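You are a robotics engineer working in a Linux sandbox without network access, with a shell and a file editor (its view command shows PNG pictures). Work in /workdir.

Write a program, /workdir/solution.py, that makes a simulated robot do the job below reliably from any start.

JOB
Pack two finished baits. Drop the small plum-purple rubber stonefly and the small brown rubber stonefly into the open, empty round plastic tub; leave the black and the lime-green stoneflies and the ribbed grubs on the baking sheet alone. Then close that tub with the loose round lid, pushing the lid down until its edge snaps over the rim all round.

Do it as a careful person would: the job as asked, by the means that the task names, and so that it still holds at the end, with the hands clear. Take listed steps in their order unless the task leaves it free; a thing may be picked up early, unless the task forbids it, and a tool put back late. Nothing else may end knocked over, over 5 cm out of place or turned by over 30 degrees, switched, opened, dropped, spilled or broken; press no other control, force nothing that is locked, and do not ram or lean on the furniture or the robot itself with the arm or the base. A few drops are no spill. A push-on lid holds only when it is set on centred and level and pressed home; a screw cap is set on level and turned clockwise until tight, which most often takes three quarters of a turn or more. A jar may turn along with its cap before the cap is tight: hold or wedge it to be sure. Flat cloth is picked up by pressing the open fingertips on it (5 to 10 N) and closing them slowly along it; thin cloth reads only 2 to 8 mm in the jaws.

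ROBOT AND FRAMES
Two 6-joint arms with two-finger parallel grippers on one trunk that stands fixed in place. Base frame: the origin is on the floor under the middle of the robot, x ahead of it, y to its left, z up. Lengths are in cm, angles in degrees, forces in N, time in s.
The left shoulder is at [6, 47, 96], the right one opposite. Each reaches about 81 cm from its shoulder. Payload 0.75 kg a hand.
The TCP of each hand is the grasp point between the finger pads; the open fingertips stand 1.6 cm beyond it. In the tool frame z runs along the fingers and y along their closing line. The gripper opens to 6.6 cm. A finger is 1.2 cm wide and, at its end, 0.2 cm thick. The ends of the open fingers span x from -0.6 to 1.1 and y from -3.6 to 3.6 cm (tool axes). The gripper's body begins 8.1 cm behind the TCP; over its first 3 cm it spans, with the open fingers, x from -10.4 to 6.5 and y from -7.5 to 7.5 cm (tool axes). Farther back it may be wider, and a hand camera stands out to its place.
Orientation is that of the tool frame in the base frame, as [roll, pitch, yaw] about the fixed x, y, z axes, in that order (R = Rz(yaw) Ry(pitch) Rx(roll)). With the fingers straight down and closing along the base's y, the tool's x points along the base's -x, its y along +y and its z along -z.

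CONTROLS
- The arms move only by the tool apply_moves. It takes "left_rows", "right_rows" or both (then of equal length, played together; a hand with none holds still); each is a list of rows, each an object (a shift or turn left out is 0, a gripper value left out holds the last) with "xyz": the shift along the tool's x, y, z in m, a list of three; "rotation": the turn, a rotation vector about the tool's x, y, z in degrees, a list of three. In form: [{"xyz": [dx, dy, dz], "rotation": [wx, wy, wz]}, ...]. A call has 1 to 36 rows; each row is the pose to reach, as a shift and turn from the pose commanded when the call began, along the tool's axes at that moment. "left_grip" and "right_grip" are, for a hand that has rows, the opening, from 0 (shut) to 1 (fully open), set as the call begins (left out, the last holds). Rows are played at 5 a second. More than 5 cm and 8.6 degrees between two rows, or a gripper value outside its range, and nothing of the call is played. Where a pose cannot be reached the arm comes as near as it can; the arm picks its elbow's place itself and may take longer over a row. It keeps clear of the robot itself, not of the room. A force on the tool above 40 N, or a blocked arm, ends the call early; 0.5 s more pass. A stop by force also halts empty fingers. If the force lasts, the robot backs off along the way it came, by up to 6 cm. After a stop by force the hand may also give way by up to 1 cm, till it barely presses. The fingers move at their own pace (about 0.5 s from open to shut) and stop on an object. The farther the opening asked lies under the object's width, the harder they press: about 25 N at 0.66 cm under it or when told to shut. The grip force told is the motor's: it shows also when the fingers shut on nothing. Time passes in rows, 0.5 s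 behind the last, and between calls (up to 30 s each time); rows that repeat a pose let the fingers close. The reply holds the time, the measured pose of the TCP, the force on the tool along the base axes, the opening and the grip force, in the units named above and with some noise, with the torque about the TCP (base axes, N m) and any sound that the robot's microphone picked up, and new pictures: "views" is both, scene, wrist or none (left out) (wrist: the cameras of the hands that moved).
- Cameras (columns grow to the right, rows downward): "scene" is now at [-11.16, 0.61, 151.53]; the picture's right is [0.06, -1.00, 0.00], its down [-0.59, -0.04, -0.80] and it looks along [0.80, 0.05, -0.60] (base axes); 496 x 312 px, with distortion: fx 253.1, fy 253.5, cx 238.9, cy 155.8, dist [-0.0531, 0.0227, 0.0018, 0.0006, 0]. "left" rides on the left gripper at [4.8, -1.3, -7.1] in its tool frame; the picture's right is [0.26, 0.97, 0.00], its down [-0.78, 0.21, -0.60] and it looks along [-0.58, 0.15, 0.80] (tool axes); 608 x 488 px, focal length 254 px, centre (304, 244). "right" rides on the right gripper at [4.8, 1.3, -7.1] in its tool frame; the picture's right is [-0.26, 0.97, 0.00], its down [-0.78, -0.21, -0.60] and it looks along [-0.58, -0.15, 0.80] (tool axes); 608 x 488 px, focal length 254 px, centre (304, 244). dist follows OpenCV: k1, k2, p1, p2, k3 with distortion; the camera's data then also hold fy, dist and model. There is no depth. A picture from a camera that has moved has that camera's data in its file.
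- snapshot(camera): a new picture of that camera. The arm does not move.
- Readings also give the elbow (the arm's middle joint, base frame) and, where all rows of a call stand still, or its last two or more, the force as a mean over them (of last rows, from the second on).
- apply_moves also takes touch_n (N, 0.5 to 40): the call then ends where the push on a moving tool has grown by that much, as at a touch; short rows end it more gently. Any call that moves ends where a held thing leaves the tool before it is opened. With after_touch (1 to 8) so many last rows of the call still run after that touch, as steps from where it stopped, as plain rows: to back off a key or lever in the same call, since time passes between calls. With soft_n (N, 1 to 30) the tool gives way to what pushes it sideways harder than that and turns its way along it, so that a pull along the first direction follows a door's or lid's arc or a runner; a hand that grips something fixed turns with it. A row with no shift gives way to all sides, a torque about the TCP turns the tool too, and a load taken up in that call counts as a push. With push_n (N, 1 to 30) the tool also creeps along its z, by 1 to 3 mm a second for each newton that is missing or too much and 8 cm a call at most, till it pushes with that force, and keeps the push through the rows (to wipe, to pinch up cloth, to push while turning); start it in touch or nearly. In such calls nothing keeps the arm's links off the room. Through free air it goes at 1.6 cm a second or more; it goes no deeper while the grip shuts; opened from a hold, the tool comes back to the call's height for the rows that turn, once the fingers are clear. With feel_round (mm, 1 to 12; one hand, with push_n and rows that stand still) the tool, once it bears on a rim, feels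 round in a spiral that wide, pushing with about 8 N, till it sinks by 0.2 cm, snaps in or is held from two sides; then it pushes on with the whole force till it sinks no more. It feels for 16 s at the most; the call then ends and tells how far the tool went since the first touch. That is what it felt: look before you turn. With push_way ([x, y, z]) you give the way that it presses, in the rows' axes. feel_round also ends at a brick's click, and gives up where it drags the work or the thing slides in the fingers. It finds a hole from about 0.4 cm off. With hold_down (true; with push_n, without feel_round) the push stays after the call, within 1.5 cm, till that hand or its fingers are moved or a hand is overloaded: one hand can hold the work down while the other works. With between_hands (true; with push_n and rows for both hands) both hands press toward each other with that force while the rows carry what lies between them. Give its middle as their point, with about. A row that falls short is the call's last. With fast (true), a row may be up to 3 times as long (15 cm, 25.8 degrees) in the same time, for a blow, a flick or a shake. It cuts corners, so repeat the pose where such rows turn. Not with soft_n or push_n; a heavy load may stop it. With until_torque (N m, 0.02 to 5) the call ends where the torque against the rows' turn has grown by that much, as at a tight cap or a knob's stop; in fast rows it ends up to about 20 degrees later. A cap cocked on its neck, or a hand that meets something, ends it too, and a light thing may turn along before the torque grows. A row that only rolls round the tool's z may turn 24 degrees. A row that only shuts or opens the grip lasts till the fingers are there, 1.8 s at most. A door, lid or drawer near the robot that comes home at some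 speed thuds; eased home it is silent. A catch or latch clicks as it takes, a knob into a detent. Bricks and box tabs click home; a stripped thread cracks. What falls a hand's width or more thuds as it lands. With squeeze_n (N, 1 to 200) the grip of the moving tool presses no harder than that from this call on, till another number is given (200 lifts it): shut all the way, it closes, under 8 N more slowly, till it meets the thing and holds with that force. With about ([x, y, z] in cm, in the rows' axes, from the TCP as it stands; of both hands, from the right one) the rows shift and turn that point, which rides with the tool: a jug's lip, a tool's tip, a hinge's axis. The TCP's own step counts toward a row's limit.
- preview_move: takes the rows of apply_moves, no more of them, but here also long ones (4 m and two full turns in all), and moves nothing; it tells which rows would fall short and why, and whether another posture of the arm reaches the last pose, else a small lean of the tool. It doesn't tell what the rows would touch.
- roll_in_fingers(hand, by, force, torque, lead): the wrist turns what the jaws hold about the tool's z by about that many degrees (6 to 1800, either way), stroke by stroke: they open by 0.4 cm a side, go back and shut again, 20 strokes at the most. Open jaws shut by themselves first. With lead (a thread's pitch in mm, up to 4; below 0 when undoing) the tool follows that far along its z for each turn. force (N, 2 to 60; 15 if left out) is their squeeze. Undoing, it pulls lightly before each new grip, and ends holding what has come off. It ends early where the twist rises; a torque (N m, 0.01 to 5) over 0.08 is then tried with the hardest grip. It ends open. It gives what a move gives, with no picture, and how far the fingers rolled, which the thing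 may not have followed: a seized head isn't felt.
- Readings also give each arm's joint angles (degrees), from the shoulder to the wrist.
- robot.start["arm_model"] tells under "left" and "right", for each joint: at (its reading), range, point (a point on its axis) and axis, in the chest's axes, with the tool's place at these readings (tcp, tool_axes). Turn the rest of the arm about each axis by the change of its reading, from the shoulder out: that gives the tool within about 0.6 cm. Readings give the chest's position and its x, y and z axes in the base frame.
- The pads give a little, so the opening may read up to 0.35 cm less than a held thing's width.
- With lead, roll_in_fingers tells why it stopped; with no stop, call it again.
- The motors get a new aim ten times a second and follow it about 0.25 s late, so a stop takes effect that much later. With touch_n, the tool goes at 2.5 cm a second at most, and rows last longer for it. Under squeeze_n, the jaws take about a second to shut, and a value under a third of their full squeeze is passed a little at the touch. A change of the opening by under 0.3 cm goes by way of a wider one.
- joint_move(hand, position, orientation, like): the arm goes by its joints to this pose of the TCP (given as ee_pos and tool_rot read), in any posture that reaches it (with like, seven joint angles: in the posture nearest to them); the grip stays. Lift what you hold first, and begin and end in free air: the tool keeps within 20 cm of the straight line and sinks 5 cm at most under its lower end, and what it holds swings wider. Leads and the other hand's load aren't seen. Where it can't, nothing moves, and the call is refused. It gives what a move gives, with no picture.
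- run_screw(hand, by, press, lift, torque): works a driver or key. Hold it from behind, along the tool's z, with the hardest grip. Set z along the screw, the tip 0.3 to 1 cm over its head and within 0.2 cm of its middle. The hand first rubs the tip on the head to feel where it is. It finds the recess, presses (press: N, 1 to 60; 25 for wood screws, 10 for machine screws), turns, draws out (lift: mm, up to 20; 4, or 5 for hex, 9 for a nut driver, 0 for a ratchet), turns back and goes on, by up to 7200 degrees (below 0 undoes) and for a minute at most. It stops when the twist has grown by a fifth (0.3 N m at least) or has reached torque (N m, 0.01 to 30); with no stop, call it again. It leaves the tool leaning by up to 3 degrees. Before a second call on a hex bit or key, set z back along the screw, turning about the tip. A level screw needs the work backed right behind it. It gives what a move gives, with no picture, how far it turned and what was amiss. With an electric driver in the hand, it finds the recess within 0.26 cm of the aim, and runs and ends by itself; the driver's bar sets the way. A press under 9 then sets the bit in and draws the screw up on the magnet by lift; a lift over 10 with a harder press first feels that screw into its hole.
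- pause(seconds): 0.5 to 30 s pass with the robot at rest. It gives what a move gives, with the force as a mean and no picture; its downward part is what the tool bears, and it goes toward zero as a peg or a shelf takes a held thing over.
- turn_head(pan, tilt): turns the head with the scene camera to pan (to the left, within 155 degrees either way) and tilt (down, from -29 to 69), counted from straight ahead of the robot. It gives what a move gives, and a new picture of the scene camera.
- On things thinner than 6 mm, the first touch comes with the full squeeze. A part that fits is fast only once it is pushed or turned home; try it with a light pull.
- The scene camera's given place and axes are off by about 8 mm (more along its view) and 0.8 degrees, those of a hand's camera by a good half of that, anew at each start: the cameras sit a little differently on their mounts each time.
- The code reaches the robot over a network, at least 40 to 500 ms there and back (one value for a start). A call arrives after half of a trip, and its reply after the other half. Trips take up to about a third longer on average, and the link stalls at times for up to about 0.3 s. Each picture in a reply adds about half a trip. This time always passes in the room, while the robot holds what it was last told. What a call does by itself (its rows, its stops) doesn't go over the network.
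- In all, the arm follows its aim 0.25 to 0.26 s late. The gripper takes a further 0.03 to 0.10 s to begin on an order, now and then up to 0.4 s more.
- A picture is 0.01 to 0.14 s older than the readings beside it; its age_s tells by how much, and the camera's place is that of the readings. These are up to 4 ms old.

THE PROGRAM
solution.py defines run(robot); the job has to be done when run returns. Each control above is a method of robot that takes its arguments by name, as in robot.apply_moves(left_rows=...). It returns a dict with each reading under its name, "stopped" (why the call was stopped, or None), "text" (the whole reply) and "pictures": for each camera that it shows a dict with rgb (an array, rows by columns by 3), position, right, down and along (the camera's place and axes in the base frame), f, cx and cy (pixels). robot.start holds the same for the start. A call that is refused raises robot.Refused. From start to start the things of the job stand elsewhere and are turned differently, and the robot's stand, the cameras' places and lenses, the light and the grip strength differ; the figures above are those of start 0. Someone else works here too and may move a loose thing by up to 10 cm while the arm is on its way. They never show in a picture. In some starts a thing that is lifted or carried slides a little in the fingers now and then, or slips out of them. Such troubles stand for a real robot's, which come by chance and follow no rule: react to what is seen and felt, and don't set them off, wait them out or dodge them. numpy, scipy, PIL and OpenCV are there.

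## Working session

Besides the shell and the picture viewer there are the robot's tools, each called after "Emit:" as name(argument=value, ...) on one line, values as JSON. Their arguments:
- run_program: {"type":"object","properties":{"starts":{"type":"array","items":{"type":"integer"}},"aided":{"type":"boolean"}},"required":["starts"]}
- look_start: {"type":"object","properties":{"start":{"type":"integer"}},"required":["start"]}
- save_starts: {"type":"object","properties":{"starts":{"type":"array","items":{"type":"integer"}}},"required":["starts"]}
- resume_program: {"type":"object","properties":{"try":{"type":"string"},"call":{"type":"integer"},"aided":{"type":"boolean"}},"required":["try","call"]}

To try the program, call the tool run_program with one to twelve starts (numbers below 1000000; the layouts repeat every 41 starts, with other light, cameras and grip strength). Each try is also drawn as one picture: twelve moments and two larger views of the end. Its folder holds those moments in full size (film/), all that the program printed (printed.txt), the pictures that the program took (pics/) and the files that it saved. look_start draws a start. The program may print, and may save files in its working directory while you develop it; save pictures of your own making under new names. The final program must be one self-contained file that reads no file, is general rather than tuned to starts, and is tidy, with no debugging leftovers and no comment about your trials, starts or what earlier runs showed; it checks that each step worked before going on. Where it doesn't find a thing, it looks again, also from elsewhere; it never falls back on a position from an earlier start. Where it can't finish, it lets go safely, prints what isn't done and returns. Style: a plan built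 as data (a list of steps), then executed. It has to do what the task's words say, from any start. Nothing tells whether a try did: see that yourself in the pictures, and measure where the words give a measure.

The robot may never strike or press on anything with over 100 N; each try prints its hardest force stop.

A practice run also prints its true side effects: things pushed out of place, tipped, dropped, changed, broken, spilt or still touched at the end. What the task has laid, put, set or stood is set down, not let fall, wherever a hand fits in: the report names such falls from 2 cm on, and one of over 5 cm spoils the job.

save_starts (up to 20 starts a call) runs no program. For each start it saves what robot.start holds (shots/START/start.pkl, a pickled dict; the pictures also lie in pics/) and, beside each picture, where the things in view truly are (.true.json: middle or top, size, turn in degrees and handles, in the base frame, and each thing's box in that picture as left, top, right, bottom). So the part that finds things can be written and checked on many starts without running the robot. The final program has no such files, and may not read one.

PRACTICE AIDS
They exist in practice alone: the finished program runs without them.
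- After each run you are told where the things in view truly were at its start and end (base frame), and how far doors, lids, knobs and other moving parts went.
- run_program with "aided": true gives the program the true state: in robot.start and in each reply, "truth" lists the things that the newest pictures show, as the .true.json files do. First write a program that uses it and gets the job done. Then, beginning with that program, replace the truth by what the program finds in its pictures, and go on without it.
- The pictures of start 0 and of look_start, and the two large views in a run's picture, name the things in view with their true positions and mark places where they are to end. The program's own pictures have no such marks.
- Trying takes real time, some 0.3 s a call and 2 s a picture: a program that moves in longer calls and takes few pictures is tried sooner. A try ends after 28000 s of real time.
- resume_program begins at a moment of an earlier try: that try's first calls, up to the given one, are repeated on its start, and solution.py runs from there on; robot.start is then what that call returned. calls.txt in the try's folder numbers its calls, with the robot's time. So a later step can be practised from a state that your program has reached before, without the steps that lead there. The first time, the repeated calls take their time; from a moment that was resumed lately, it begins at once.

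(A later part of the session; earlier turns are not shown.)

```bash
cd /workdir; cat src/d_job.py
```

```text
# ---------------------------------------------------------------- postures

def shortfall(value, wanted):
    """A cost that is nothing at `wanted` and grows steeply toward zero."""
    return 10 * max(0.0, 1 - value / wanted) ** 2


def cheapest(options, what):
    """The option of least cost among tuples (cost, ...), without its cost."""
    best = min(options, key=lambda option: option[0], default=None)
    if best is None:
        raise Trouble(f"no posture to {what}")
    return best[1:]


def downward_postures(arm, place, yaws, distance=LOOK_DISTANCE):
    """(cost, pose) for each yaw at which the hand reaches `place` and can look at it."""
    for yaw, lean in product(yaws, range(0, 51, 5)):
        pose = Pose(place, pointing(yaw, lean))
        room = joint_room(arm.side, [backed(pose, distance), shifted(pose, 3.5 * UP), pose], 1)
        if room > 3:
            yield shortfall(room, 20) + (lean / 25) ** 2, pose


def outward_yaws(arm, place, half=30):
    return bearing(place - SHOULDER[arm.side]) + span(half, 15)


def looking_options(arms, place):
    for arm in arms:
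        for cost, pose in downward_postures(arm, place, outward_yaws(arm, place, 0)):
            yield cost, arm, pose


def tub_options(arms, tub):
    """Postures to look into the tub, in which the hand also reaches its far half."""
    for arm in arms:
        yield from looking_options([arm], tub + 4 * UP + unit(flat(tub - SHOULDER[arm.side])))


def grasp_options(arms, fly, tub):
    fingers, body = hand_points(FLY_OPENING)
    for arm in arms:
        onward = min((cost for cost, _, _ in tub_options([arm], tub + UP)), default=50)
        for skew, half_turn in product(span(50, 10), (0, 180)):
            yaw = fly.yaw + skew + half_turn
            aside = wrap(yaw - bearing(fly.place - SHOULDER[arm.side]))
            for cost, pose in downward_postures(arm, fly.place, [yaw] if abs(aside) < 115 else []):
                room = min(tub_room(placed(np.vstack([fingers, body]), pose), tub),
                           placed(body, pose)[:, 2].min() - fly.place[2] - 1.0)
                yield (cost + onward + (skew / 22) ** 2 + (aside / 100) ** 2
                       + shortfall(room, 2.0), arm, pose)


def release_options(arm, axes, tub, lying):
    """(cost, pose over the rim, pose inside) for letting a fly go low down, clear of the wall."""
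    points = np.vstack(hand_points(RELEASE_OPENING))
    for offset in grid(span(2.0, 0.5), span(2.0, 0.5), [0.0]):
        entry, aside = Pose(tub + offset + (TUB_HEIGHT + 1.5) * UP, axes), np.hypot(*offset[:2])
        if aside > 2.1 or joint_room(arm.side, [entry], arm.bend) < 1:
            continue
        gap = min((flat_distance(place, offset) for place in lying), default=3.0)
        for height in np.arange(1.2, 4.8, 0.4):
            pose = Pose(tub + offset + height * UP, axes)
            room = tub_room(placed(points, pose), tub, inside=True)
            yield ((height / 2) ** 2 + (aside / 4) ** 2 + 0.3 * shortfall(gap, 3.0)
                   + shortfall(room, 0.9), entry, pose)


def slide_options(arms, start, end, tub):
    fingers, body = hand_points(SLIDE_OPENING)
    for arm in arms:
        for cost, pose in downward_postures(arm, start, outward_yaws(arm, start), 7.0):
            way = [pose] + between(pose, Pose(end, pose.axes), 5.0)
            room = min(tub_room(placed(np.vstack([fingers, body]), at), tub) for at in way)
            yield cost + shortfall(room, 2.0) + shortfall(joint_room(arm.side, way, 1), 10), arm, pose


def edgewise(side, yaw, pitch):
    """Tool axes with the jaws one over the other and the camera on the upper side."""
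    return pointing(yaw, 90 - pitch, 90 if side == "right" else -90)


def pinch_pose(side, lid, yaw):
    """Where the hand pinches the `lid`, which then still leans on its far edge."""
    axes, rotation = edgewise(side, yaw, PINCH_PITCH), tilt_to(lid.axis)
    height = LID_HEIGHT / 2 + 2 * LID_RADIUS * np.sin(np.radians(PINCH_PITCH))
    return Pose(lid.foot + rotation @ ((BITE - LID_RADIUS) * heading(yaw) + height * UP),
                rotation @ axes)


def pinched_lid(side):
    """The lid as it is meant to lie in the fingers, in tool axes from their tip."""
    upper = UP @ edgewise(side, 0, 0)
    return Round(np.array([0, 0, LID_RADIUS - BITE]) - LID_HEIGHT / 2 * upper, upper, 1.0)


def carried(lid, pose):
    return Round(placed(lid.foot, pose), pose.axes @ lid.axis, lid.support)


def in_hand(lid, pose):
    return Round((lid.foot - pose.tip) @ pose.axes, lid.axis @ pose.axes, lid.support)


def bite_on(lid):
    """How far the fingertips reach over the edge of a `lid` that is given from their tip."""
    return LID_RADIUS - np.linalg.norm(np.cross(lid.foot, lid.axis))


def hook_pose(side, tub, yaw, lid, gap):
    """Where the hand holds the far skirt of its `lid` `gap` cm beyond the rim and below it."""
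    axes = edgewise(side, yaw, HOOK_PITCH)
    skirt = lid.foot + SKIRT_RADIUS * unit(np.eye(3)[2] - lid.axis[2] * lid.axis)
    tip = (TUB_RADIUS + gap) * heading(yaw) + (TUB_HEIGHT - HOOK_DEPTH) * UP - axes @ skirt
    return Pose(tub.foot + tilt_to(tub.axis) @ tip, tilt_to(tub.axis) @ axes)


def standing(foot):
    return Round(foot, UP, 1.0)


def overlooking(pose):
    """The pose from which an edgewise hand sees the lid or the tub ahead of it."""
    return shifted(backed(pose, 4.0), 7.0 * UP)


def hook_options(side, bend, tub, yaw):
    """(cost, yaw) for the headings near `yaw` along which the lid can be hooked on the tub."""
    for aside in span(70, 10):
        hook = hook_pose(side, standing(tub), yaw + aside, pinched_lid(side), OVERSHOOT)
        room = joint_room(side, [overlooking(hook), hook, backed(hook, 6)], bend)
        if room > 5:
            yield shortfall(room, 30) + abs(aside) / 100, yaw + aside


def carry_options(arms, lids, tub, inward):
    """Ways to pinch the lid at one of the places `lids` and take it to the tub."""
    points = np.vstack(hand_points(JAW))
    for arm, bend, skew in product(arms, (1, -1), span(30, 10)):
        yaw = bearing(inward) + skew
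        hook_cost, hook_yaw = min(hook_options(arm.side, bend, tub, yaw), default=(None, None))
        if hook_yaw is None:
            continue
        hook = hook_pose(arm.side, standing(tub), hook_yaw, pinched_lid(arm.side), OVERSHOOT)
        for lid_cost, lid in lids:
            pinch = pinch_pose(arm.side, standing(lid), yaw)
            poses = [backed(pinch, 5), pinch, overlooking(pinch)]
            room = joint_room(arm.side, poses + between(poses[2], overlooking(hook), 8, 15), bend)
            if room > 5:
                gap = min(tub_room(placed(points, pose), tub) for pose in poses)
                yield (hook_cost + lid_cost + shortfall(room, 30) + shortfall(gap, 3.0)
                       + (skew / 35) ** 2 + shortfall(backed(pinch, 27).tip[0] + 12, 10),
                       arm, bend, lid, yaw)


def nearest(flies, place):
    return min(flies, key=lambda fly: flat_distance(fly.place, place), default=None)


# ---------------------------------------------------------------- the job

class Job:
    def __init__(self, robot):
        self.link = Link(robot)
        self.arms = [Arm(self.link, side) for side in SHOULDER]
        self.hand = self.arms[0]  # the arm at work
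        self.tub = self.lid = self.edge = None  # as last seen
        self.flies, self.packed = [], {}  # as last seen, on the bench and in the tub
        self.way_back = None  # the two poses by which the working hand took what it holds
        self.held = None  # the lid, as it lies in the fingers
        self.upright = UP  # the tub's axis, as the hand that holds the lid sees it

    def bring(self, arm, pose, bend=1):
        """Takes `arm` to `pose`, once the other one is out of the way; empty jaws open."""
        for other in self.arms:
            if other is not arm:
                other.park()
        self.hand = arm
        arm.travel(pose, bend)
        if arm.opening < JAW - 0.2 and not self.way_back:
            arm.grip(JAW)

    def hover_over(self, place):
        arm, pose = cheapest(looking_options(self.arms, place), "look there")
        self.bring(arm, backed(pose, LOOK_DISTANCE))
        return arm

    def survey(self):
        """Finds the tub, the lid, the bench's front edge and likely flies with the head."""
        for arm in self.arms:
            arm.park()
        for pan in (0, 25, -25):
            view = View(self.link.call("turn_head", pan=pan, tilt=45)["pictures"]["scene"])
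            tub, lid = (find_round(view, shape, WORK_MIDDLE, WORK_RADIUS, 0.02, 0.3)
                        for shape in (TUB, LID))
            edge = lid and find_front_edge(view, lid.foot, span(70, 1.0), 40)
            if tub and edge:
                self.tub, self.lid, self.edge = tub.foot, lid.foot, edge
                self.flies = [fly for fly in find_flies(view, at_height(tub.foot, BENCH), 40, 0.45)
                              if (fly.place - edge.point) @ edge.inward > 0]
                return
        raise Trouble("the tub, the lid or the bench's edge is not to be seen")

    def find_fly(self, kind):
        """Looks closely at the likely places, then all round the tub."""
        likely = sorted(self.flies, key=lambda fly: flat_distance(fly.place, self.tub) / 50
                        - fly.score + 0.3 * (fly.kind != kind))
        along = np.cross(UP, self.edge.inward)
        places = [fly.place for fly in likely[:4]] + [
            self.tub + deep * self.edge.inward + aside * along for deep, aside in SEARCH]
        for place in places:
            if not any(looking_options(self.arms, place)):
                continue
            seen = find_flies(self.hover_over(place).look(), at_height(place, BENCH), 14)
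            self.flies = seen + [fly for fly in self.flies if flat_distance(fly.place, place) > 4]
            fly = nearest([fly for fly in seen if fly.kind == kind], place)
            if fly:
                return fly
        raise Trouble(f"the {kind} stonefly is not to be seen")

    def see_fly_again(self, fly):
        """The fly in a new picture of the working hand."""
        seen = nearest([other for other in find_flies(self.hand.look(), fly.place, 3.0, 0.5)
                        if other.kind == fly.kind], fly.place)
        if seen is None or abs(wrap(seen.yaw - fly.yaw, 180)) > 30:
            raise Trouble(f"the {fly.kind} stonefly is no longer where it was")
        return seen

    def pick_fly(self, kind):
        """Sets the fingertips on the bench on both sides of the fly, shuts them and lifts it."""
        if kind in self.packed:
            return
        fly = self.find_fly(kind)
        arm, grasp = cheapest(grasp_options(self.arms, fly, self.tub), "grasp the fly")
        above = backed(grasp, LOOK_DISTANCE)
        self.bring(arm, above)
        fly = self.see_fly_again(fly)
        arm.grip(FLY_OPENING)
        for tries_left in (2, 1, 0):
            arm.settle(shifted(touching(fly.place, grasp.axes), 3.0 * UP), 0.4)
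            fly = self.see_fly_again(fly)
            grasp = touching(fly.place, grasp.axes)
            arm.settle(shifted(grasp, 1.2 * UP), 0.3)
            arm.press(6, 2.4)
            miss = arm.pose.tip - grasp.tip
            if np.linalg.norm(miss) < 0.4 or not tries_left:
                break
            fly = fly._replace(place=fly.place + miss[2] * UP)  # the bench's height, as felt
            arm.lift_off(2.0)
        arm.grip(0.0, FLY_SQUEEZE)
        self.way_back = above, shifted(arm.pose, 0.5 * UP)
        arm.lift_off(2.0)
        arm.go(above)
        self.check_hold(f"the {kind} stonefly", 0.15, 1.6)

    def check_hold(self, what, least, most):
        if not least < self.hand.opening < most:
            raise Trouble(f"{what} is not in the fingers")

    def see_tub(self, view):
        tub = find_round(view, TUB, self.tub, 12.0, 1.0, 4.0)
        if tub is None:
            raise Trouble("the tub is no longer where it was")
        self.tub = tub.foot
        return tub

    def stand_over_tub(self, arms):
        """Stands one of the `arms` over the tub, and returns its picture from there."""
        for _ in range(3):
            aim = self.tub
            arm, pose = cheapest(tub_options(arms, aim), "reach the tub")
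            self.bring(arm, backed(pose, LOOK_DISTANCE - 1))
            view = arm.look()
            if np.linalg.norm(self.see_tub(view).foot - aim) < 3.0:
                return view
        raise Trouble("the tub does not stay in its place")

    def look_into_tub(self, arms=None):
        self.packed = find_flies_in_tub(self.stand_over_tub(arms or self.arms), self.tub)

    def drop_fly(self, kind):
        """Takes the fly down into the tub, lets it go and sees that it lies there."""
        if kind in self.packed:
            return
        arm = self.hand
        self.stand_over_tub([arm])
        above = arm.pose
        entry, release = cheapest(release_options(arm, above.axes, self.tub, self.packed.values()),
                                  "reach into the tub")
        arm.settle(entry, 0.3)
        arm.go(release, 1.0)
        self.check_hold(f"the {kind} stonefly", 0.15, 1.6)
        arm.grip(RELEASE_OPENING)
        self.way_back = None
        arm.go(entry, 1.0)
        arm.go(above)
        self.flies = [fly for fly in self.flies if fly.kind != kind]
        self.look_into_tub([arm])
        if kind not in self.packed:
            raise Trouble(f"the {kind} stonefly is not to be seen in the tub")

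    def see_lid(self, radius=12.0, tilt_doubt=4.0):
        view = self.hand.look()
        lid = find_round(view, LID, self.lid, radius, 1.0, tilt_doubt)
        if lid is None:
            raise Trouble("the lid is no longer where it was")
        self.lid = lid.foot
        return view, lid

    def depth_of(self, place):
        return (place - self.edge.point) @ self.edge.inward

    def brink_places(self):
        """(cost, place) for the places at the bench's edge to which the lid can be slid."""
        inward = self.edge.inward
        for aside in span(16, 4):
            place = self.lid + (BRINK - self.depth_of(self.lid)) * inward + aside * np.cross(
                UP, inward)
            gap = (flat_distance(np.linspace(self.lid, place, 12)[1:], self.tub).min()
                   - LID_RADIUS - TUB_FLOOR_RADIUS)
            yield (aside / 12) ** 2 + 3 * shortfall(gap, 4.0), place

    def slide_lid(self, shift, beyond):
        """Slides the lid under the fingertips, set down `beyond` cm past its middle."""
        start = self.lid + beyond * self.edge.inward + LID_HEIGHT * UP
        arm, pose = cheapest(slide_options([self.hand], start, start + shift, self.tub),
                             "slide the lid")
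        arm.travel(backed(pose, 7.0))
        arm.grip(SLIDE_OPENING)
        arm.settle(shifted(pose, 1.5 * UP), 0.4)
        arm.press(7, 2.4)
        arm.press(7, 0.6, shifted(arm.pose, shift))
        arm.lift_off(2.0)
        self.lid = self.lid + shift

    def slide_lid_to_edge(self):
        """First near the edge, then, with both in one close picture, over it."""
        for _ in range(6):
            aim = self.lid
            close = self.depth_of(aim) < 10
            self.hover_over(aim - 2.5 * self.edge.inward)
            view, lid = self.see_lid()
            if flat_distance(self.lid, aim) > 3.5:
                continue
            if not close:
                _, _, place, _ = cheapest(carry_options(
                    self.arms, list(self.brink_places()), self.tub, self.edge.inward), "take the lid")
                self.slide_lid(place + 4.5 * self.edge.inward - self.lid, -2.0)
                continue
            view.level_by(lid)
            edge = find_front_edge(view, self.lid, bearing(self.edge.inward) + span(6, 1.0), 15)
            if edge is None:
                raise Trouble("the bench's edge is not to be seen")
            self.edge = edge
            if self.depth_of(self.lid) < BRINK + 0.5:
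                return
            self.slide_lid((BRINK - self.depth_of(self.lid)) * edge.inward, 2.0)
        raise Trouble("the lid does not follow the fingers")

    def pinch_lid(self):
        """Brings the open jaws round the lid's edge by sight, shuts them and lifts it."""
        aim = self.lid
        arm, bend, _, yaw = cheapest(carry_options(
            self.arms, [(0, aim)], self.tub, self.edge.inward), "pinch the lid")
        self.bring(arm, overlooking(pinch_pose(arm.side, standing(aim), yaw)), bend)
        _, lid = self.see_lid()
        if flat_distance(lid.foot, aim) > 3.0:
            raise Trouble("the lid has been moved")
        arm.settle(backed(pinch_pose(arm.side, lid, yaw), 3.0), 0.4)
        for _ in range(6):
            lid = fit_round(arm.look(), LID, lid, doubt(0.4, 0.4, 3.0))
            if lid.support < 0.5:
                raise Trouble("the lid is no longer where it was")
            pinch = pinch_pose(arm.side, lid, yaw)
            error = (pinch.tip - arm.pose.tip) @ pinch.axes
            if abs(error[2]) < 0.08 and np.hypot(*error[:2]) < 0.4:
                break
            arm.go(pinch, 1.0)
        else:
            raise Trouble("the fingers don't come to rest at the lid's edge")
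        arm.grip(0.0)
        above = shifted(arm.pose, 8 * UP + 2 * self.edge.inward)
        self.way_back, self.held = (above, arm.pose), pinched_lid(arm.side)
        self.see_held_lid()
        arm.go(above)

    def see_held_lid(self):
        """Sees how the lid lies in the fingers; returns the picture with the lid masked."""
        arm = self.hand
        self.check_hold("the lid", 0.7, 1.6)
        view, expected = arm.look(), carried(self.held, arm.pose)
        fingers, view.hidden = view.hidden, np.zeros_like(view.hidden)
        lid = fit_round(view, LID, expected.foot, (0.25, 0.3, 3.0), expected.axis)
        if lid.support < 0.55:
            lid = fit_round(view, LID, expected.foot, (0.8, 0.8, 8.0), expected.axis)
        held = in_hand(lid, arm.pose)
        if lid.support < 0.5 or bite_on(held) < 0.15:
            raise Trouble("the lid does not lie well in the fingers")
        # Seen edge on, the lid's distance is vague, and it can't have crept deeper in.
        self.held = held._replace(foot=held.foot + [0, 0, max(bite_on(held) - BITE, 0)])
        view.hidden = fingers
        view.hide(lid.foot + circles(sum(LID, ()), 30) @ tilt_to(lid.axis).T)
        return view

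    def hook_lid(self):
        """Dips the lid's far skirt behind the tub's rim and draws it back against it."""
        arm = self.hand
        for _ in range(3):
            aim = self.tub
            yaw, = cheapest(hook_options(arm.side, arm.bend, aim, bearing(arm.pose.axes[:, 2])),
                            "take the lid to the tub")
            arm.go(overlooking(hook_pose(arm.side, standing(aim), yaw, self.held, OVERSHOOT)))
            tub = self.see_tub(self.see_held_lid())
            if np.linalg.norm(tub.foot - aim) < 3.0:
                break
        for gap, height, step in HOOKING:
            arm.settle(shifted(hook_pose(arm.side, tub, yaw, self.held, gap), height * UP),
                       0.25, step)
            tub = fit_round(self.see_held_lid(), TUB, tub, doubt(0.5, 0.5, 3.0))
            if tub.support < 0.25:
                raise Trouble("the tub is no longer where it was")
        self.tub, self.upright = tub.foot, tub.axis

    def let_lid_down(self):
        """The lower finger, opening, lowers the lid's near edge onto the rim."""
        arm = self.hand
        pose, back = arm.pose, -unit(flat(arm.pose.axes[:, 2]))
        arm.grip(3.0)
        self.way_back = None
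        arm.grip(JAW)
        arm.go(shifted(pose, 0.2 * back - UP), 0.3)
        seat = self.tub + SEAT_HEIGHT * self.upright
        pass
        arm.go(shifted(pose, 2.5 * back - 0.8 * UP), 0.5)
        arm.go(overlooking(backed(pose, 2.0)))
        view = arm.look()
        lid = fit_round(view, LID, seat, (0.7, 0.7, 4.0), self.upright)
        view.hide(lid.foot + circles(sum(LID, ()), 30) @ tilt_to(lid.axis).T)
        fit_round(view, TUB, self.tub, (0.7, 0.7, 4.0), self.upright)
        self.lid = lid.foot

    def stand_over_lid(self):
        for _ in range(3):
            aim = self.lid
            self.hover_over(aim)
            self.see_lid()
            if np.linalg.norm(self.lid - aim) < 3.0:
                return self.hand
        raise Trouble("the lid does not stay in its place")

    def press_lid(self):
        """Presses the lid's middle and lets go, each time harder, till the snap is heard."""
        for force in PRESS_FORCES:
            arm = self.stand_over_lid()
            above = arm.pose
            arm.grip(PRESS_OPENING)
            arm.settle(touching(self.lid + (LID_HEIGHT + 1.3) * UP, above.axes), 0.3)
            arm.press(force, 3.0)
            arm.lift_off(2.0)
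            arm.go(above)
            if "snap" in self.link.heard:
                return
        raise Trouble("the lid did not snap")

    def let_go(self):
        """Puts back what the working hand still holds, and draws the hand clear."""
        arm, way_back, self.way_back = self.hand, self.way_back, None
        if way_back and arm.opening > 0.15:
            above, place = way_back
            arm.lift_off(max(BENCH + 9 - arm.pose.tip[2], 0.0))
            arm.travel(above, arm.bend)
            arm.settle(place, 0.3, 1.0)
            arm.grip(FLY_OPENING)
        arm.withdraw(4.0)
        arm.rise()
```

```bash
cd /workdir; cat src/e_plan.py src/z_debug.py; cat dev/xh.py; cat dev/x12.py; cat dev/ed.py; ls dev
```

```text
# ---------------------------------------------------------------- the plan

Step = namedtuple("Step", "name action arguments again")  # again: the step to go back to

PLAN = [
    Step("find the things", Job.survey, (), "find the things"),
    Step("look into the tub", Job.look_into_tub, (), "find the things"),
    Step("pick up the plum stonefly", Job.pick_fly, ("plum",), "find the things"),
    Step("drop the plum stonefly", Job.drop_fly, ("plum",), "find the things"),
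    Step("pick up the brown stonefly", Job.pick_fly, ("brown",), "find the things"),
    Step("drop the brown stonefly", Job.drop_fly, ("brown",), "find the things"),
    Step("slide the lid over the edge", Job.slide_lid_to_edge, (), "find the things"),
    Step("pinch the lid", Job.pinch_lid, (), "find the things"),
    Step("hook the lid on the tub", Job.hook_lid, (), "find the things"),
    Step("let the lid down", Job.let_lid_down, (), "press the lid home"),
    Step("press the lid home", Job.press_lid, (), "press the lid home"),
]


def worked(name, action, *arguments):
    try:
        action(*arguments)
    except Trouble as trouble:
        print(f"{name}: {trouble}")
        return False
    return True


def run(robot):
    job, names = Job(robot), [step.name for step in PLAN]
    failures, index = Counter(), 0
    while index < len(PLAN) and failures[names[index]] < ATTEMPTS:
        step = PLAN[index]
        if worked(step.name, step.action, job, *step.arguments):
            index += 1
            continue
        worked("let go", job.let_go)
        failures[step.name] += 1
        if failures[step.name] < ATTEMPTS:
            index = names.index(step.again)
    for arm in job.arms:
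        worked("clear the hand", arm.park)
    print("not done: " + ", ".join(names[index:]) if index < len(PLAN) else "done")
# ---------------------------------------------------------------- DEBUG TAIL
import pickle, traceback, time as _time
np.set_printoptions(precision=2, suppress=True, linewidth=220)
_LOG = open('log.txt', 'w'); _REC = []; _S = dict(n=0, truth={}, step='', job=None)
def log(*a): print(*a, file=_LOG, flush=True)
def _truth(reply):
    T = {}
    for t in reply.get('truth') or []:
        n = t['name']
        if n in ('plum stonefly', 'brown stonefly'): T[n[:-9]] = t
        elif n in ('tub lid', 'bait tub'):
            if t.get('yaw') == _S.get('fixed_yaw', 999): continue
            T.setdefault(n[-3:] + '_all', []).append(t)
    return T
def _tstr(reply):
    out = []
    for t in reply.get('truth') or []:
        n = t['name']
        if n in ('plum stonefly', 'brown stonefly'): out.append('%s%s y%d' % (n[:2], t['centre'], t.get('yaw', 0)))
        elif n in ('tub lid', 'bait tub'):
            z = t['centre'][2]
            if (n == 'bait tub' and z == 97.4 or n == 'tub lid' and z == 99.9) and not t.get('tilt'): continue
            out.append('%s%s t%s' % (n[-3:], t['centre'], t.get('tilt')))
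    return ' '.join(out)
_call = Link.call
def call(self, control, **a):
    r = _call(self, control, **a); _S['n'] += 1
    side = a.get('hand') or ('left' if 'left_rows' in a else 'right' if 'right_rows' in a else a.get('camera'))
    extra = [l for l in r['text'].split('\n') if l.startswith(('heard', 'stopped')) or 'short' in l]
    if control in ('snapshot', 'turn_head'): log('#%d' % _S['n'], control, side, _tstr(r))
    elif side in SHOULDER:
        arm = [x for x in _S['job'].arms if x.side == side][0]
        o = {k: v for k, v in a.items() if k in ('push_n',) or k.endswith('_grip')}
        log('#%d' % _S['n'], 't%.0f' % r['time'], side[0], 'jm' if control == 'joint_move' else 'r%d' % len(a[side + '_rows']), o or '', 'tip', arm.pose.tip, 'op', r[side + '_opening'], r[side + '_force'] if 'push_n' in a else '', 'q', arm.joints(arm.pose).round(), *extra)
    return r
Link.call = call
_go = Arm.go
def go(self, goal, *a, **k):
    _go(self, goal, *a, **k); log('     err', self.pose.tip - goal.tip, turn_vector(self.pose.axes @ goal.axes.T).round(1))
Arm.go = go
_look = Arm.look
def look(self):
    v = _look(self); _keep('look', v, (), {}); return v
Arm.look = look
def _png(view):
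    if 'png' not in view.__dict__: view.png = cv2.imencode('.png', view.lens['rgb'])[1]
    return view.png
def _keep(name, view, a, k, out=None):
    job = _S['job']
    _REC.append(dict(f=name, n=_S['n'], step=_S['step'], side=job.hand.side, pose=tuple(job.hand.pose), opening=job.hand.opening, mount=job.hand.mount,
                     lens={x: y for x, y in view.lens.items() if x != 'rgb'}, position=view.position, axes=view.axes, 
                     png=_png(view), hidden=cv2.imencode('.png', view.hidden)[1], args=[tuple(x) if isinstance(x, tuple) else x for x in a], kw=k, out=tuple(out) if isinstance(out, tuple) else None, truth=job.link.reply.get('truth')))
def _wrap(name, show):
    f = globals()[name]
    def g(*a, **k):
        t = _time.process_time(); r = f(*a, **k)
        view = a[0]; job = _S['job']
        log('   ', name, show(r), '%.1fs' % (_time.process_time() - t))
        if name != 'mount_offset': _keep(name, view, a[1:], k, r)
        return r
    globals()[name] = g
_wrap('find_flies', lambda r: ['%s %s y%.0f s%.2f' % (f.kind, f.place[:2].round(1), f.yaw, f.score) for f in r if f.place[0] > 28])
_wrap('find_flies_in_tub', lambda r: {k: str(p.round(1)) for k, p in r.items()})
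_wrap('find_round', lambda r: r and 'ok')
_wrap('fit_round', lambda r: '%s axis %s sup %.2f' % (r.foot, np.degrees(r.axis[:2]).round(1), r.support))
_wrap('find_front_edge', lambda r: r and '%s %.1f' % (r.point, bearing(r.inward)))
_wrap('mount_offset', lambda r: r)
for _n in globals().get('_MORE', ()): _wrap(_n, lambda r: r)
_init = Job.__init__
def init(self, robot): _init(self, robot); _S['job'] = self
Job.__init__ = init
def _step(step):
    def action(job, *a):
        _S['step'] = step.name; log('==', step.name)
        try: step.action(job, *a)
        except Trouble as e: log('!! TROUBLE', e); raise
    return step._replace(action=action)
PLAN = [_step(s) for s in PLAN]
_run = run
def run(robot):
    try: _run(robot)
    except Exception: log(traceback.format_exc()); print(traceback.format_exc()[-600:])
    finally: pickle.dump(_REC, open('rec.pkl', 'wb'))
_OUT=open('out.txt','w')
def say(*a): print(*a,file=_OUT,flush=True)
def TT(job,name='tub lid',z=99.9):
    for t in job.link.reply.get('truth') or []:
        if t['name']==name and not(t['centre'][2]==z and not t.get('tilt')): return np.array(t['centre']),t.get('tilt',0)
    return np.zeros(3),-1
def LT(job): return TT(job)
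def BT(job): return TT(job,'bait tub',97.4)
def run(robot):
  try: exp(robot)
  except Exception: say(traceback.format_exc()[-400:])
  finally: pickle.dump(_REC, open('rec.pkl', 'wb'))
def exp(robot):
    job=Job(robot); job.survey(); arm=job.hover_over(job.lid); job.see_lid(); last=LT(job)[0]
    for lean,roll,op in [(50,0,0.0),(40,0,2.6),(45,90,2.6),(45,-90,0.0),(40,45,2.6),(35,0,2.6),(30,0,2.6),(25,0,2.6),(20,0,2.6)]:
        yaw=bearing(job.lid-SHOULDER[arm.side]); ax=pointing(yaw,lean,roll); i=job.edge.inward
        for back in np.arange(0,3.6,0.5):
            pose=Pose(job.lid+1.2*UP-back*i+(op/2*np.sin(np.radians(lean))*abs(np.sin(np.radians(roll))))*UP,ax)
            if joint_room(arm.side,[shifted(pose,2.2*UP),pose],1)>0.5: break
        else: say(lean,roll,'out of reach'); continue
        try:
            arm.go(backed(shifted(pose,2*UP),3)); arm.grip(op); arm.settle(shifted(pose,1.7*UP),0.4); arm.press(6,2.4); a=arm.pose
            arm.press(6,0.6,shifted(a,-1.6*i)); b=arm.pose; arm.lift_off(2); arm.go(backed(shifted(pose,2*UP),5)); arm.look(); now=LT(job)[0]
            say(lean,roll,op,'back',back,'z %.2f finger %.1f lid %.1f'%(a.tip[2],flat_distance(a.tip,b.tip),flat_distance(now,last)),now)
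            if now.any(): job.lid=job.lid+now-last; last=now
        except Trouble as e: say(lean,roll,e); arm.withdraw(4)
def sub(path, old, new):
    s=open(path).read(); assert s.count(old)==1,(path,old,s.count(old)); open(path,'w').write(s.replace(old,new))
def cut(path, start, end, new):
    s=open(path).read(); assert s.count(start)==1,(start,s.count(start)); i=s.index(start); j=s.index(end,i+1) if end else len(s)
    open(path,'w').write(s[:i]+new+s[j:])
A,B,C,D,E=['/workdir/src/%s.py'%n for n in('a_head','b_vision','c_arm','d_job','e_plan')]
a.png
b.png
ed.py
fing.py
fing2.py
fits.py
fr.py
geo.py
l2.sh
ladder.txt
lg.sh
lib0.py
m0.png
m1.png
m2.png
mont.py
rec.py
rf.py
t1.py
t2.py
t3.py
t_fly.py
t_held.py
t_held2.py
t_kin.py
t_plan.py
t_reach.py
t_scene.py
t_scenefly.py
t_shape.py
t_trail.py
table.py
x1.py
x10.py
x11.py
x12.py
x2.py
x3.py
x4.py
x5.py
x6.py
x7.py
x8.py
x9.py
xh.py
```

```bash
cd /workdir; for f in x9 x10 x11; do echo "--- $f"; cat dev/$f.py; done; cat dev/lg.sh dev/l2.sh; cat dev/rec.py dev/fits.py; cat dev/t_held2.py; ls runs
```

```text
--- x9
def run(robot):
  try:
    job=Job(robot); A=job.hand=job.arms[0]; A.swing(A.pose,1); job.arms[1].parked=True
    c=np.array([42.56,7.19,99.4]); ax=A.pose.axes; c=c+0.4*heading(-46); snapped=lambda:'snap' in job.link.heard
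    A.grip(0.3); A.settle(Pose(c+2.5*UP,ax),0.3); log('T1')
    A.press(12,3.0); A.look(); z=A.pose.tip[2]
    while A.pose.tip[2]<z+0.5 and not snapped(): A.play([shifted(A.command,0.1*k*UP) for k in range(1,6)]); A.look()
    A.lift_off(1); A.look()
    if snapped(): return
    for force in (12,18):
        log('T2'); A.settle(Pose(c+2.5*UP,ax),0.3); A.press(force,3.0); A.look(); A.lift_off(2); A.look()
        if snapped(): return
    log('T4'); A.settle(Pose(c+2.5*UP,ax),0.3); A.press(3,2)
    A.play([A.command]*30,push_n=16,feel_round=4,push_way=(-UP@ax).tolist()); log(job.link.reply['text'][-500:]); A.look(); A.lift_off(2); A.look()
  except Exception: log(traceback.format_exc())
  finally: pickle.dump(_REC, open('rec.pkl', 'wb'))
--- x10
_OUT=open('out.txt','w')
def say(*a): print(*a,file=_OUT,flush=True)
def LT(job):
    for t in job.link.reply.get('truth') or []:
        if t['name']=='tub lid' and not(t['centre'][2]==99.9 and not t.get('tilt')): return t
    return dict(centre=[0,0,0],tilt=-1)
def run(robot):
  global BITE
  try:
    job=Job(robot); job.survey(); job.slide_lid_to_edge()
    for bite,sq in [(0.62,200),(0.62,9),(1.6,200),(0.62,200),(0.62,9),(1.6,200),(0.62,200),(0.62,9)]:
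        BITE=bite; out=[]
        try:
            arm, bend, _, yaw = cheapest(carry_options(job.arms, [(0, job.lid)], job.tub, job.edge.inward), "pinch")
            job.bring(arm, overlooking(pinch_pose(arm.side, standing(job.lid), yaw)), bend)
            _, lid = job.see_lid()
            arm.settle(backed(pinch_pose(arm.side, lid, yaw), 3.0), 0.4)
            for _ in range(6):
                lid = fit_round(arm.look(), LID, lid.foot, (0.4, 0.4, 3.0), lid.axis)
                pinch = pinch_pose(arm.side, lid, yaw); error = (pinch.tip - arm.pose.tip) @ pinch.axes
                if abs(error[2]) < 0.08 and np.hypot(*error[:2]) < 0.4: break
                arm.go(pinch, 1.0)
            arm.grip(0.0,sq); p=arm.pose; i=job.edge.inward
            def note():
                arm.look(); t=LT(job); out.append('%.2f/t%d/%.2f'%(arm.opening,t.get('tilt',0),np.linalg.norm(np.array(t['centre'])-arm.pose.tip)))
            out.append('F%.0f'%arm.reading('grasp_force')); note()
            low=shifted(p,1.0*UP+5*i); arm.go(shifted(p,UP)); arm.go(low); note()
            for k in range(3):
                arm.go(shifted(low,8*UP)); arm.go(shifted(low,8*UP+4*i)); arm.go(shifted(low,2*UP)); note()
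            arm.go(low); arm.go(shifted(p,UP)); arm.settle(p,0.3,1.0); arm.grip(3.0); arm.grip(JAW); arm.withdraw(4.0)
            say(bite,sq,*out)
        except Trouble as e:
            say(bite,sq,*out,'LOST',str(e)[-90:-40],arm.pose.tip); job.let_go(); job.survey(); job.slide_lid_to_edge()
  except Exception: say(traceback.format_exc()[-300:])
  finally: pickle.dump(_REC, open('rec.pkl', 'wb'))
--- x11
_OUT=open('out.txt','w')
def say(*a): print(*a,file=_OUT,flush=True)
def LT(job):
    for t in job.link.reply.get('truth') or []:
        if t['name']=='tub lid' and not(t['centre'][2]==99.9 and not t.get('tilt')): return t
    return dict(centre=[0,0,0],tilt=-1)
def run(robot):
  global BITE
  try:
    job=Job(robot); job.survey(); job.slide_lid_to_edge()
    for bite,sq in [(1.5,200),(2.4,200),(0.62,200)]*5:
        BITE=bite; out=[]
        try:
            arm, bend, _, yaw = cheapest(carry_options(job.arms, [(0, job.lid)], job.tub, job.edge.inward), "pinch")
            job.bring(arm, overlooking(pinch_pose(arm.side, standing(job.lid), yaw)), bend)
            _, lid = job.see_lid()
            arm.settle(backed(pinch_pose(arm.side, lid, yaw), 3.0), 0.4)
            for _ in range(6):
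                lid = fit_round(arm.look(), LID, lid.foot, (0.4, 0.4, 3.0), lid.axis)
                pinch = pinch_pose(arm.side, lid, yaw); error = (pinch.tip - arm.pose.tip) @ pinch.axes
                if abs(error[2]) < 0.1 and np.hypot(*error[:2]) < 0.4: break
                arm.go(pinch, 1.0)
                if bite>1: break
            arm.grip(0.0,sq); p=arm.pose; i=job.edge.inward
            def note():
                arm.look(); t=LT(job); out.append('%.2f/t%d/%.2f'%(arm.opening,t.get('tilt',0),np.linalg.norm(np.array(t['centre'])-arm.pose.tip)))
            O=lambda:out.append('%.2f'%arm.opening)
            O(); low=shifted(p,1.2*UP+7*i); arm.go(shifted(p,1.2*UP)); arm.go(low); O()
            arm.go(shifted(low,9*UP)); O(); arm.go(shifted(low,9*UP+8*np.cross(i,UP))); O(); arm.go(shifted(low,9*UP)); note()
            arm.go(low); arm.go(shifted(p,UP)); arm.settle(p,0.3,1.0); arm.grip(3.0); arm.grip(JAW); arm.withdraw(4.0)
            say(bite,sq,*out)
        except Trouble as e:
            say(bite,sq,*out,'LOST',str(e)[-90:-40],arm.pose.tip); job.let_go(); job.survey(); say(LT(job)['centre'],LT(job).get('tilt')); job.slide_lid_to_edge()
  except Exception: say(traceback.format_exc()[-300:])
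  finally: pickle.dump(_REC, open('rec.pkl', 'wb'))
#!/bin/bash
# compact log view: lg.sh RUN [from-pattern [to-pattern]]
grep -v '^     err\|find_round ok\|mount_offset' $1/log.txt | sed -e 's/  */ /g; s/\[ /[/g; s/\. / /g; s/ q \[[^]]*\]//; s/ [0-9.]*s$//; s/, /,/g' | cut -c1-${W:-170} | sed -n "/${2:-.}/,/${3:-NOSUCH}/p"
#!/bin/bash
# lid-phase log: l2.sh RUN from to  (call numbers)
awk -v a=$2 -v b=$3 '/^#/{n=substr($1,2)+0} n>=a&&n<=b' $1/log.txt | grep -v '^     err\|find_round ok\|mount_offset\| jm \|find_flies' | sed -e 's/  */ /g; s/\[ /[/g; s/\. / /g; s/ q \[[^]]*\]//; s/ [0-9.]*s$//; s/, /,/g; s/pl\[[^]]*\] y[-0-9]*//; s/br\[[^]]*\] y[-0-9]*//; s/snapshot [a-z]* */S /; s/fit_round/fit/; s/ t[0-9]* \([lr]\) r/ \1/; s/_grip.: \(....\)[0-9]*/ \1/; s/; the commanded.*//' | tr -d "{}'" | cut -c1-${W:-130}
import pickle,sys,time,json,os
exec(''.join(open('/workdir/src/'+f+'.py').read()+'\n' for f in('a_head','b_vision','c_arm','d_job')))
np.set_printoptions(precision=2,suppress=True,linewidth=200)
def load(run): return pickle.load(open(run+'/rec.pkl','rb'))
def view_of(r):
    v=View(dict(r['lens'],rgb=cv2.imdecode(r['png'],1)),r['position'],r['axes']); v.hidden=cv2.imdecode(r['hidden'],0); return v
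def bgr(v): return np.ascontiguousarray(v.lens['rgb'][...,::-1])
def truth(r):
    T={}
    for t in r['truth'] or []:
        n=t['name']
        if n in('plum stonefly','brown stonefly'): T[n[:-9]]=t
        elif n in('tub lid','bait tub'):
            z=t['centre'][2]
            if (n=='bait tub' and z==97.4 or n=='tub lid' and z==99.9) and not t.get('tilt'): continue
            T[n[-3:]]=t
    return T
def montage(ims,cols,scale,out='dev/a.png'):
    ims=[cv2.resize(i,None,fx=scale,fy=scale,interpolation=cv2.INTER_AREA if scale<1 else cv2.INTER_CUBIC) for i in ims]
    H=max(i.shape[0] for i in ims); W=max(i.shape[1] for i in ims); M=np.zeros((H*((len(ims)+cols-1)//cols),W*cols,3),np.uint8)
    for k,i in enumerate(ims): M[k//cols*H:k//cols*H+i.shape[0],k%cols*W:k%cols*W+i.shape[1]]=i
    cv2.imwrite(out,M)
def label(im,t): cv2.putText(im,str(t),(5,25),0,0.8,(0,255,255),2); return im
def overlay(v,shape,f,crop=True,zoom=2,text=''):
    im=cv2.resize(bgr(v),None,fx=zoom,fy=zoom,interpolation=cv2.INTER_CUBIC)
    uv=v.project(next(contours(v,shape,f.foot,f.axis)))
    P=lambda x:np.round(((x+0.5)*zoom-0.5)*8).astype(np.int32)
    for p in P(uv): cv2.circle(im,tuple(map(int,p)),6,(0,0,255),-1,cv2.LINE_AA,3)
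    if crop:
        lo=np.maximum((uv.min(0)-15)*zoom,0).astype(int); hi=((uv.max(0)+15)*zoom).astype(int); im=im[lo[1]:hi[1],lo[0]:hi[0]].copy()
    return label(im,text)
def strip(ims,height=None,width=2000,out='dev/a.png'):
    if height: ims=[cv2.resize(i,(max(1,i.shape[1]*height//i.shape[0]),height),interpolation=cv2.INTER_AREA) for i in ims]
    H=max(i.shape[0] for i in ims); rows=[[]]
    for i in ims:
        if sum(j.shape[1] for j in rows[-1])+i.shape[1]>width: rows.append([])
        rows[-1].append(i)
    W=max(sum(j.shape[1] for j in r) for r in rows); M=np.zeros((H*len(rows),W,3),np.uint8)
    for k,r in enumerate(rows):
        x=0
        for i in r: M[k*H:k*H+i.shape[0],x:x+i.shape[1]]=i; x+=i.shape[1]
    cv2.imwrite(out,M)
if __name__=='__main__':
    run,cols,scale=sys.argv[1],int(sys.argv[2]),float(sys.argv[3]); ns=list(map(int,sys.argv[4:])); ims={}
    for r in load(run):
        if r['n'] in ns and r['n'] not in ims:
            v=view_of(r); im=bgr(v)
            cv2.drawContours(im,cv2.findContours(v.hidden,cv2.RETR_LIST,cv2.CHAIN_APPROX_NONE)[0],-1,(0,255,0),1); ims[r['n']]=label(im,r['n'])
    montage(list(ims.values()),cols,scale)
import sys; sys.path.insert(0,'dev')
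from rec import *
run,cols,scale=sys.argv[1],int(sys.argv[2]),float(sys.argv[3]); ns=list(map(int,sys.argv[4:])); ims={}
for r in load(run):
    if r['n'] in ns:
        v=view_of(r)
        if r['n'] not in ims: ims[r['n']]=label(bgr(v),r['n'])
        if r['f']=='fit_round':
            f=Round(*r['out'])
            for p in v.project(next(contours(v,r['args'][0],f.foot,f.axis)))[::2]: cv2.circle(ims[r['n']],tuple(map(int,np.round(p*8))),6,(0,0,255),-1,cv2.LINE_AA,3)
        if r['f']=='find_front_edge' and r['out']:
            p,i=r['out']; a=v.project(p+np.cross(UP,i)*span(15,1)[:,None]).astype(np.int32); cv2.polylines(ims[r['n']],[a],False,(0,255,0),1)
crop=os.environ.get('CROP'); ims=list(ims.values())
if crop: a,b,c,d=map(int,crop.split(',')); ims=[label(i[b:d,a:c].copy(),n) for i,n in zip(ims,ns)]
montage(ims,cols,scale)
exec(open('dev/rec.py').read().split("if __name__")[0])
ims=[]
for run,bites in [a.split(':') for a in sys.argv[1:]]:
    seen=set(); out=[]
    for r in load('runs/'+run):
        if r['f']=='look' and 0.5<r['opening']<1.3 and ('lid' in r['step'] or not r['step']) and r['n'] not in seen:
            seen.add(r['n']); v=view_of(r); pose=Pose(*r['pose']); s=r['side']; T=truth(r).get('lid')
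            T=T or {}
            BITE=float(bites) if bites!='a' else (0.55 if r['opening']>1.015 else 1.45 if r['opening']>0.72 else 2.3)
            if os.environ.get('UNMASK'): v.hidden[:]=0
            f=fit_held_lid(v,carried(pinched_lid(s),pose),pose); h=in_hand(f,pose)
            pitch=np.degrees(np.arcsin(-pose.axes[2,2]))
            out.append('%d:%.0f/%.0f x%.2f s%.2f'%(r['n'],np.degrees(np.arcsin(h.axis[2])),T.get('tilt',0)-pitch,h.foot[0],f.support))
            if str(r['n']) in os.environ.get('SHOW','').split(','): ims.append(overlay(v,LID,f,zoom=2,text=r['n']))
    print(run,' | '.join(out[:16]))
if ims: strip(ims,520,1500)
002_start1
004_start1
005_start1
006_start1
006_start13
006_start2
007_start1
008_start1
009_start1
010_start1
011_start1
012_start1
013_start1
014_start1
015_start1
016_start1
017_start1
018_start1
019_start1
019_start13
019_start2
020_start1
021_start1
022_start2
022_start7
023_start2
024_start2
025_start2
026_start2
027_start2
028_start0
028_start2
028_start3
028_start7
029_start0
029_start1
029_start4
029_start5
029_start6
029_start7
030_start0
030_start10
030_start7
030_start8
031_start7
031_start8
032_start3
032_start7
033_start0
```

View /workdir/start0/pics/000_scene.png

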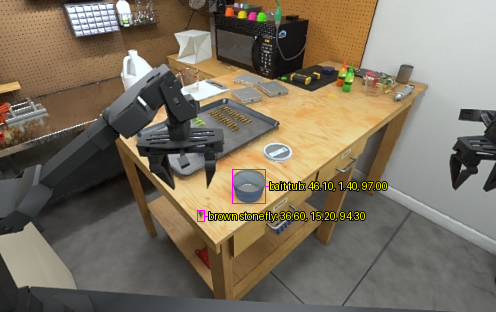

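```bash
cd /workdir; for f in x3 x4 x5 x6; do echo "--- $f"; cat dev/$f.py | cut -c1-220; done; ls runs/030_start7 runs/030_start7/film | head -40; cat runs/030_start7/printed.txt
```

```text
--- x3
def T(job):
    r=job.link.call('snapshot',camera='scene'); o={}
    for t in r['truth']:
        if t['name'] in('tub lid','bait tub') and t['centre'][0]<55: o[t['name'][-3:]]=np.array(t['centre'])
    return o
def run(robot):
  try:
    job=Job(robot); A=job.arms[1]; A.bend=-1; A.parked=True; B=job.hand=job.arms[0]; h=heading(30)
    A.swing(A.pose,-1); t=T(job)
    off=np.array([-0.8,-0.95,0.2])
    p=Pose(t['lid']+2.5*h+off,pointing(-50,0))
    B.travel(backed(p,11)); B.look(); B.grip(0); B.settle(shifted(p,1.5*UP),0.3); T(job)
    B.play([B.command]*10,push_n=2,push_way=(-UP@B.command.axes).tolist(),hold_down=True); T(job)
    job.hand=A; g=A.pose
    for s in (1,2,3,4):
        A.go(shifted(g,-s*h+0.1*s*UP),0.5,free=False); T(job); A.look()
    A.go(shifted(g,-8*h+4*UP)); T(job); A.look()
    job.hand=B; B.lift_off(3); T(job); B.look()
    t=T(job); B.grip(5.3)
    for yaw in (-50,40,-5,-95):
        B.settle(Pose(t['lid']+off+2*UP,pointing(yaw,0)),0.3); B.press(18,3); T(job); B.lift_off(2); T(job)
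  except Exception: log(traceback.format_exc())
  finally: pickle.dump(_REC, open('rec.pkl', 'wb'))
--- x4
def T(job):
    r=job.link.call('snapshot',camera='scene'); o={}
    for t in r['truth']:
        if t['name'] in('tub lid','bait tub') and t['centre'][0]<55: o[t['name'][-3:]]=np.array(t['centre'])
    return o
def run(robot):
  try:
    job=Job(robot); A=job.hand=job.arms[1]; A.bend=-1; A.command=A.pose; h=heading(30)
    T(job); A.grip(2.2); T(job)
    g=A.command
    goal=shifted(g,-8*h+2.6*UP)
    A.play([goal]*3,fast=True); T(job); A.look(); T(job)
  except Exception: log(traceback.format_exc())
  finally: pickle.dump(_REC, open('rec.pkl', 'wb'))
--- x5
def rel(lid,tub,yaw):
    R=tilt_to(tub.axis)@about_z(yaw); a=lid.axis@R; f=(lid.foot-tub.foot)@R
    sk=f+SKIRT_RADIUS*unit(np.eye(3)[0]-a[0]*a)
    log('     REL foot',f,'axis',np.degrees(a[:2]),'gap %.2f depth %.2f'%(sk[0]-TUB_RADIUS,TUB_HEIGHT-sk[2]))
def run(robot):
  try:
    job=Job(robot); A=job.hand=job.arms[1]; A.swing(A.pose,-1); yaw=30; h=heading(yaw)
    A.mount=np.array([-0.56,-0.48,0.52]); A.mount_contrast=1
    lid=standing(np.array([29.1,-2.75,94.1])); tub=standing(np.array([31.5,13.4,93.7]))
    for k in range(5):
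        lid=fit_round(A.look(),LID,lid.foot,(0.4,0.4,3),lid.axis)
        pinch=pinch_pose('right',lid,yaw); e=(pinch.tip-A.pose.tip)@A.pose.axes; log('  e',e,'bite',bite_on(in_hand(lid,A.pose)))
        if abs(e[2])<0.08 and np.hypot(*e[:2])<0.4: break
        A.go(pinch,1.0)
    A.grip(0.0); held=pinched_lid('right')
    def see(both):
        nonlocal held,tub
        v=A.look(); hid=v.hidden.copy(); v.hidden[:]=0
        e=carried(held,A.pose); lid=fit_round(v,LID,e.foot,(0.3,0.3,3),e.axis); held=in_hand(lid,A.pose)
        log('  held',held.foot,np.degrees(held.axis),'bite %.2f'%bite_on(held))
        if both:
            v.hidden=hid; v.hide(lid.foot+circles(LID[0]+LID[1],30)@tilt_to(lid.axis).T)
            tub=fit_round(v,TUB,tub.foot,(0.5,0.5,3),tub.axis); rel(lid,tub,yaw)
    see(0)
    A.go(shifted(A.pose,8*UP+2*heading(0))); see(0)
    H=lambda gap:hook_pose('right',tub,yaw,held,gap)
    A.go(overlooking(H(OVERSHOOT))); see(1)
    A.settle(shifted(H(OVERSHOOT),2*UP),0.3); see(1)
    A.settle(H(OVERSHOOT),0.2,0.7); see(1)
    A.go(H(0.3),0.3); see(1)
    A.go(H(-0.3),0.3); see(1)
    g=A.pose
    A.grip(3.0); see(1)
    A.grip(JAW); see(1)
    A.go(shifted(g,-1.0*UP-0.2*h),0.3); see(1)
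    A.go(shifted(g,-0.8*UP-2*h),0.5); A.look()
  except Exception: log(traceback.format_exc())
  finally: pickle.dump(_REC, open('rec.pkl', 'wb'))
--- x6
def run(robot):
  D=[]
  try:
    job=Job(robot); A=job.hand=job.arms[1]; A.swing(shifted(A.pose,6*UP),-1)
    def rec(tag): D.append((tag,job.link.reply['time'],A.joints(A.command),A.joints(A.pose),A.reading('force'),A.pose.tip))
    def to(c,rows=2,tag=''):
        _play(A,[forward(A.side,c)]*rows); rec(tag)
    c=A.joints(A.command); rec('start')
    for j in (1,2):
        e=np.eye(6)[j]
        for d,n in ((-0.3,12),(0.3,12),(-0.3,12)):
            for k in range(n): c=c+d*e; to(c,2,'j%d'%j)
            for k in range(3): _call(job.link,'pause',seconds=3); rec('pause')
        c=c+1.8*e; to(c,2,'mid')
        for k in range(3): _call(job.link,'pause',seconds=3); rec('pause')
  except Exception: log(traceback.format_exc())
  finally: pickle.dump(D, open('d.pkl', 'wb'))
runs/030_start7:
calls.txt
film
film.png
log.txt
pics
printed.txt
rec.pkl
solution.py

runs/030_start7/film:
00_0s.png
01_25s.png
02_65s.png
03_90s.png
04_120s.png
05_180s.png
06_228s.png
07_315s.png
08_331s.png
09_348s.png
10_377s.png
11_386s.png
pinch the lid: the right arm was stopped: stopped in row 7 (right hand): the held thing left the tool; the commanded pose is now the measured one
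hook the lid on the tub: the lid does not lie well in the fingers
let go: the right arm was stopped: stopped in row 11 (right hand): the held thing left the tool; the commanded pose is now the measured one
find the things: the tub, the lid or the bench's edge is not to be seen
find the things: the tub, the lid or the bench's edge is not to be seen
find the things: the tub, the lid or the bench's edge is not to be seen
find the things: the tub, the lid or the bench's edge is not to be seen
find the things: the tub, the lid or the bench's edge is not to be seen
not done: find the things, look into the tub, pick up the plum stonefly, drop the plum stonefly, pick up the brown stonefly, drop the brown stonefly, slide the lid over the edge, pinch the lid, hook the lid on the tub, let the lid down, press the lid home
```

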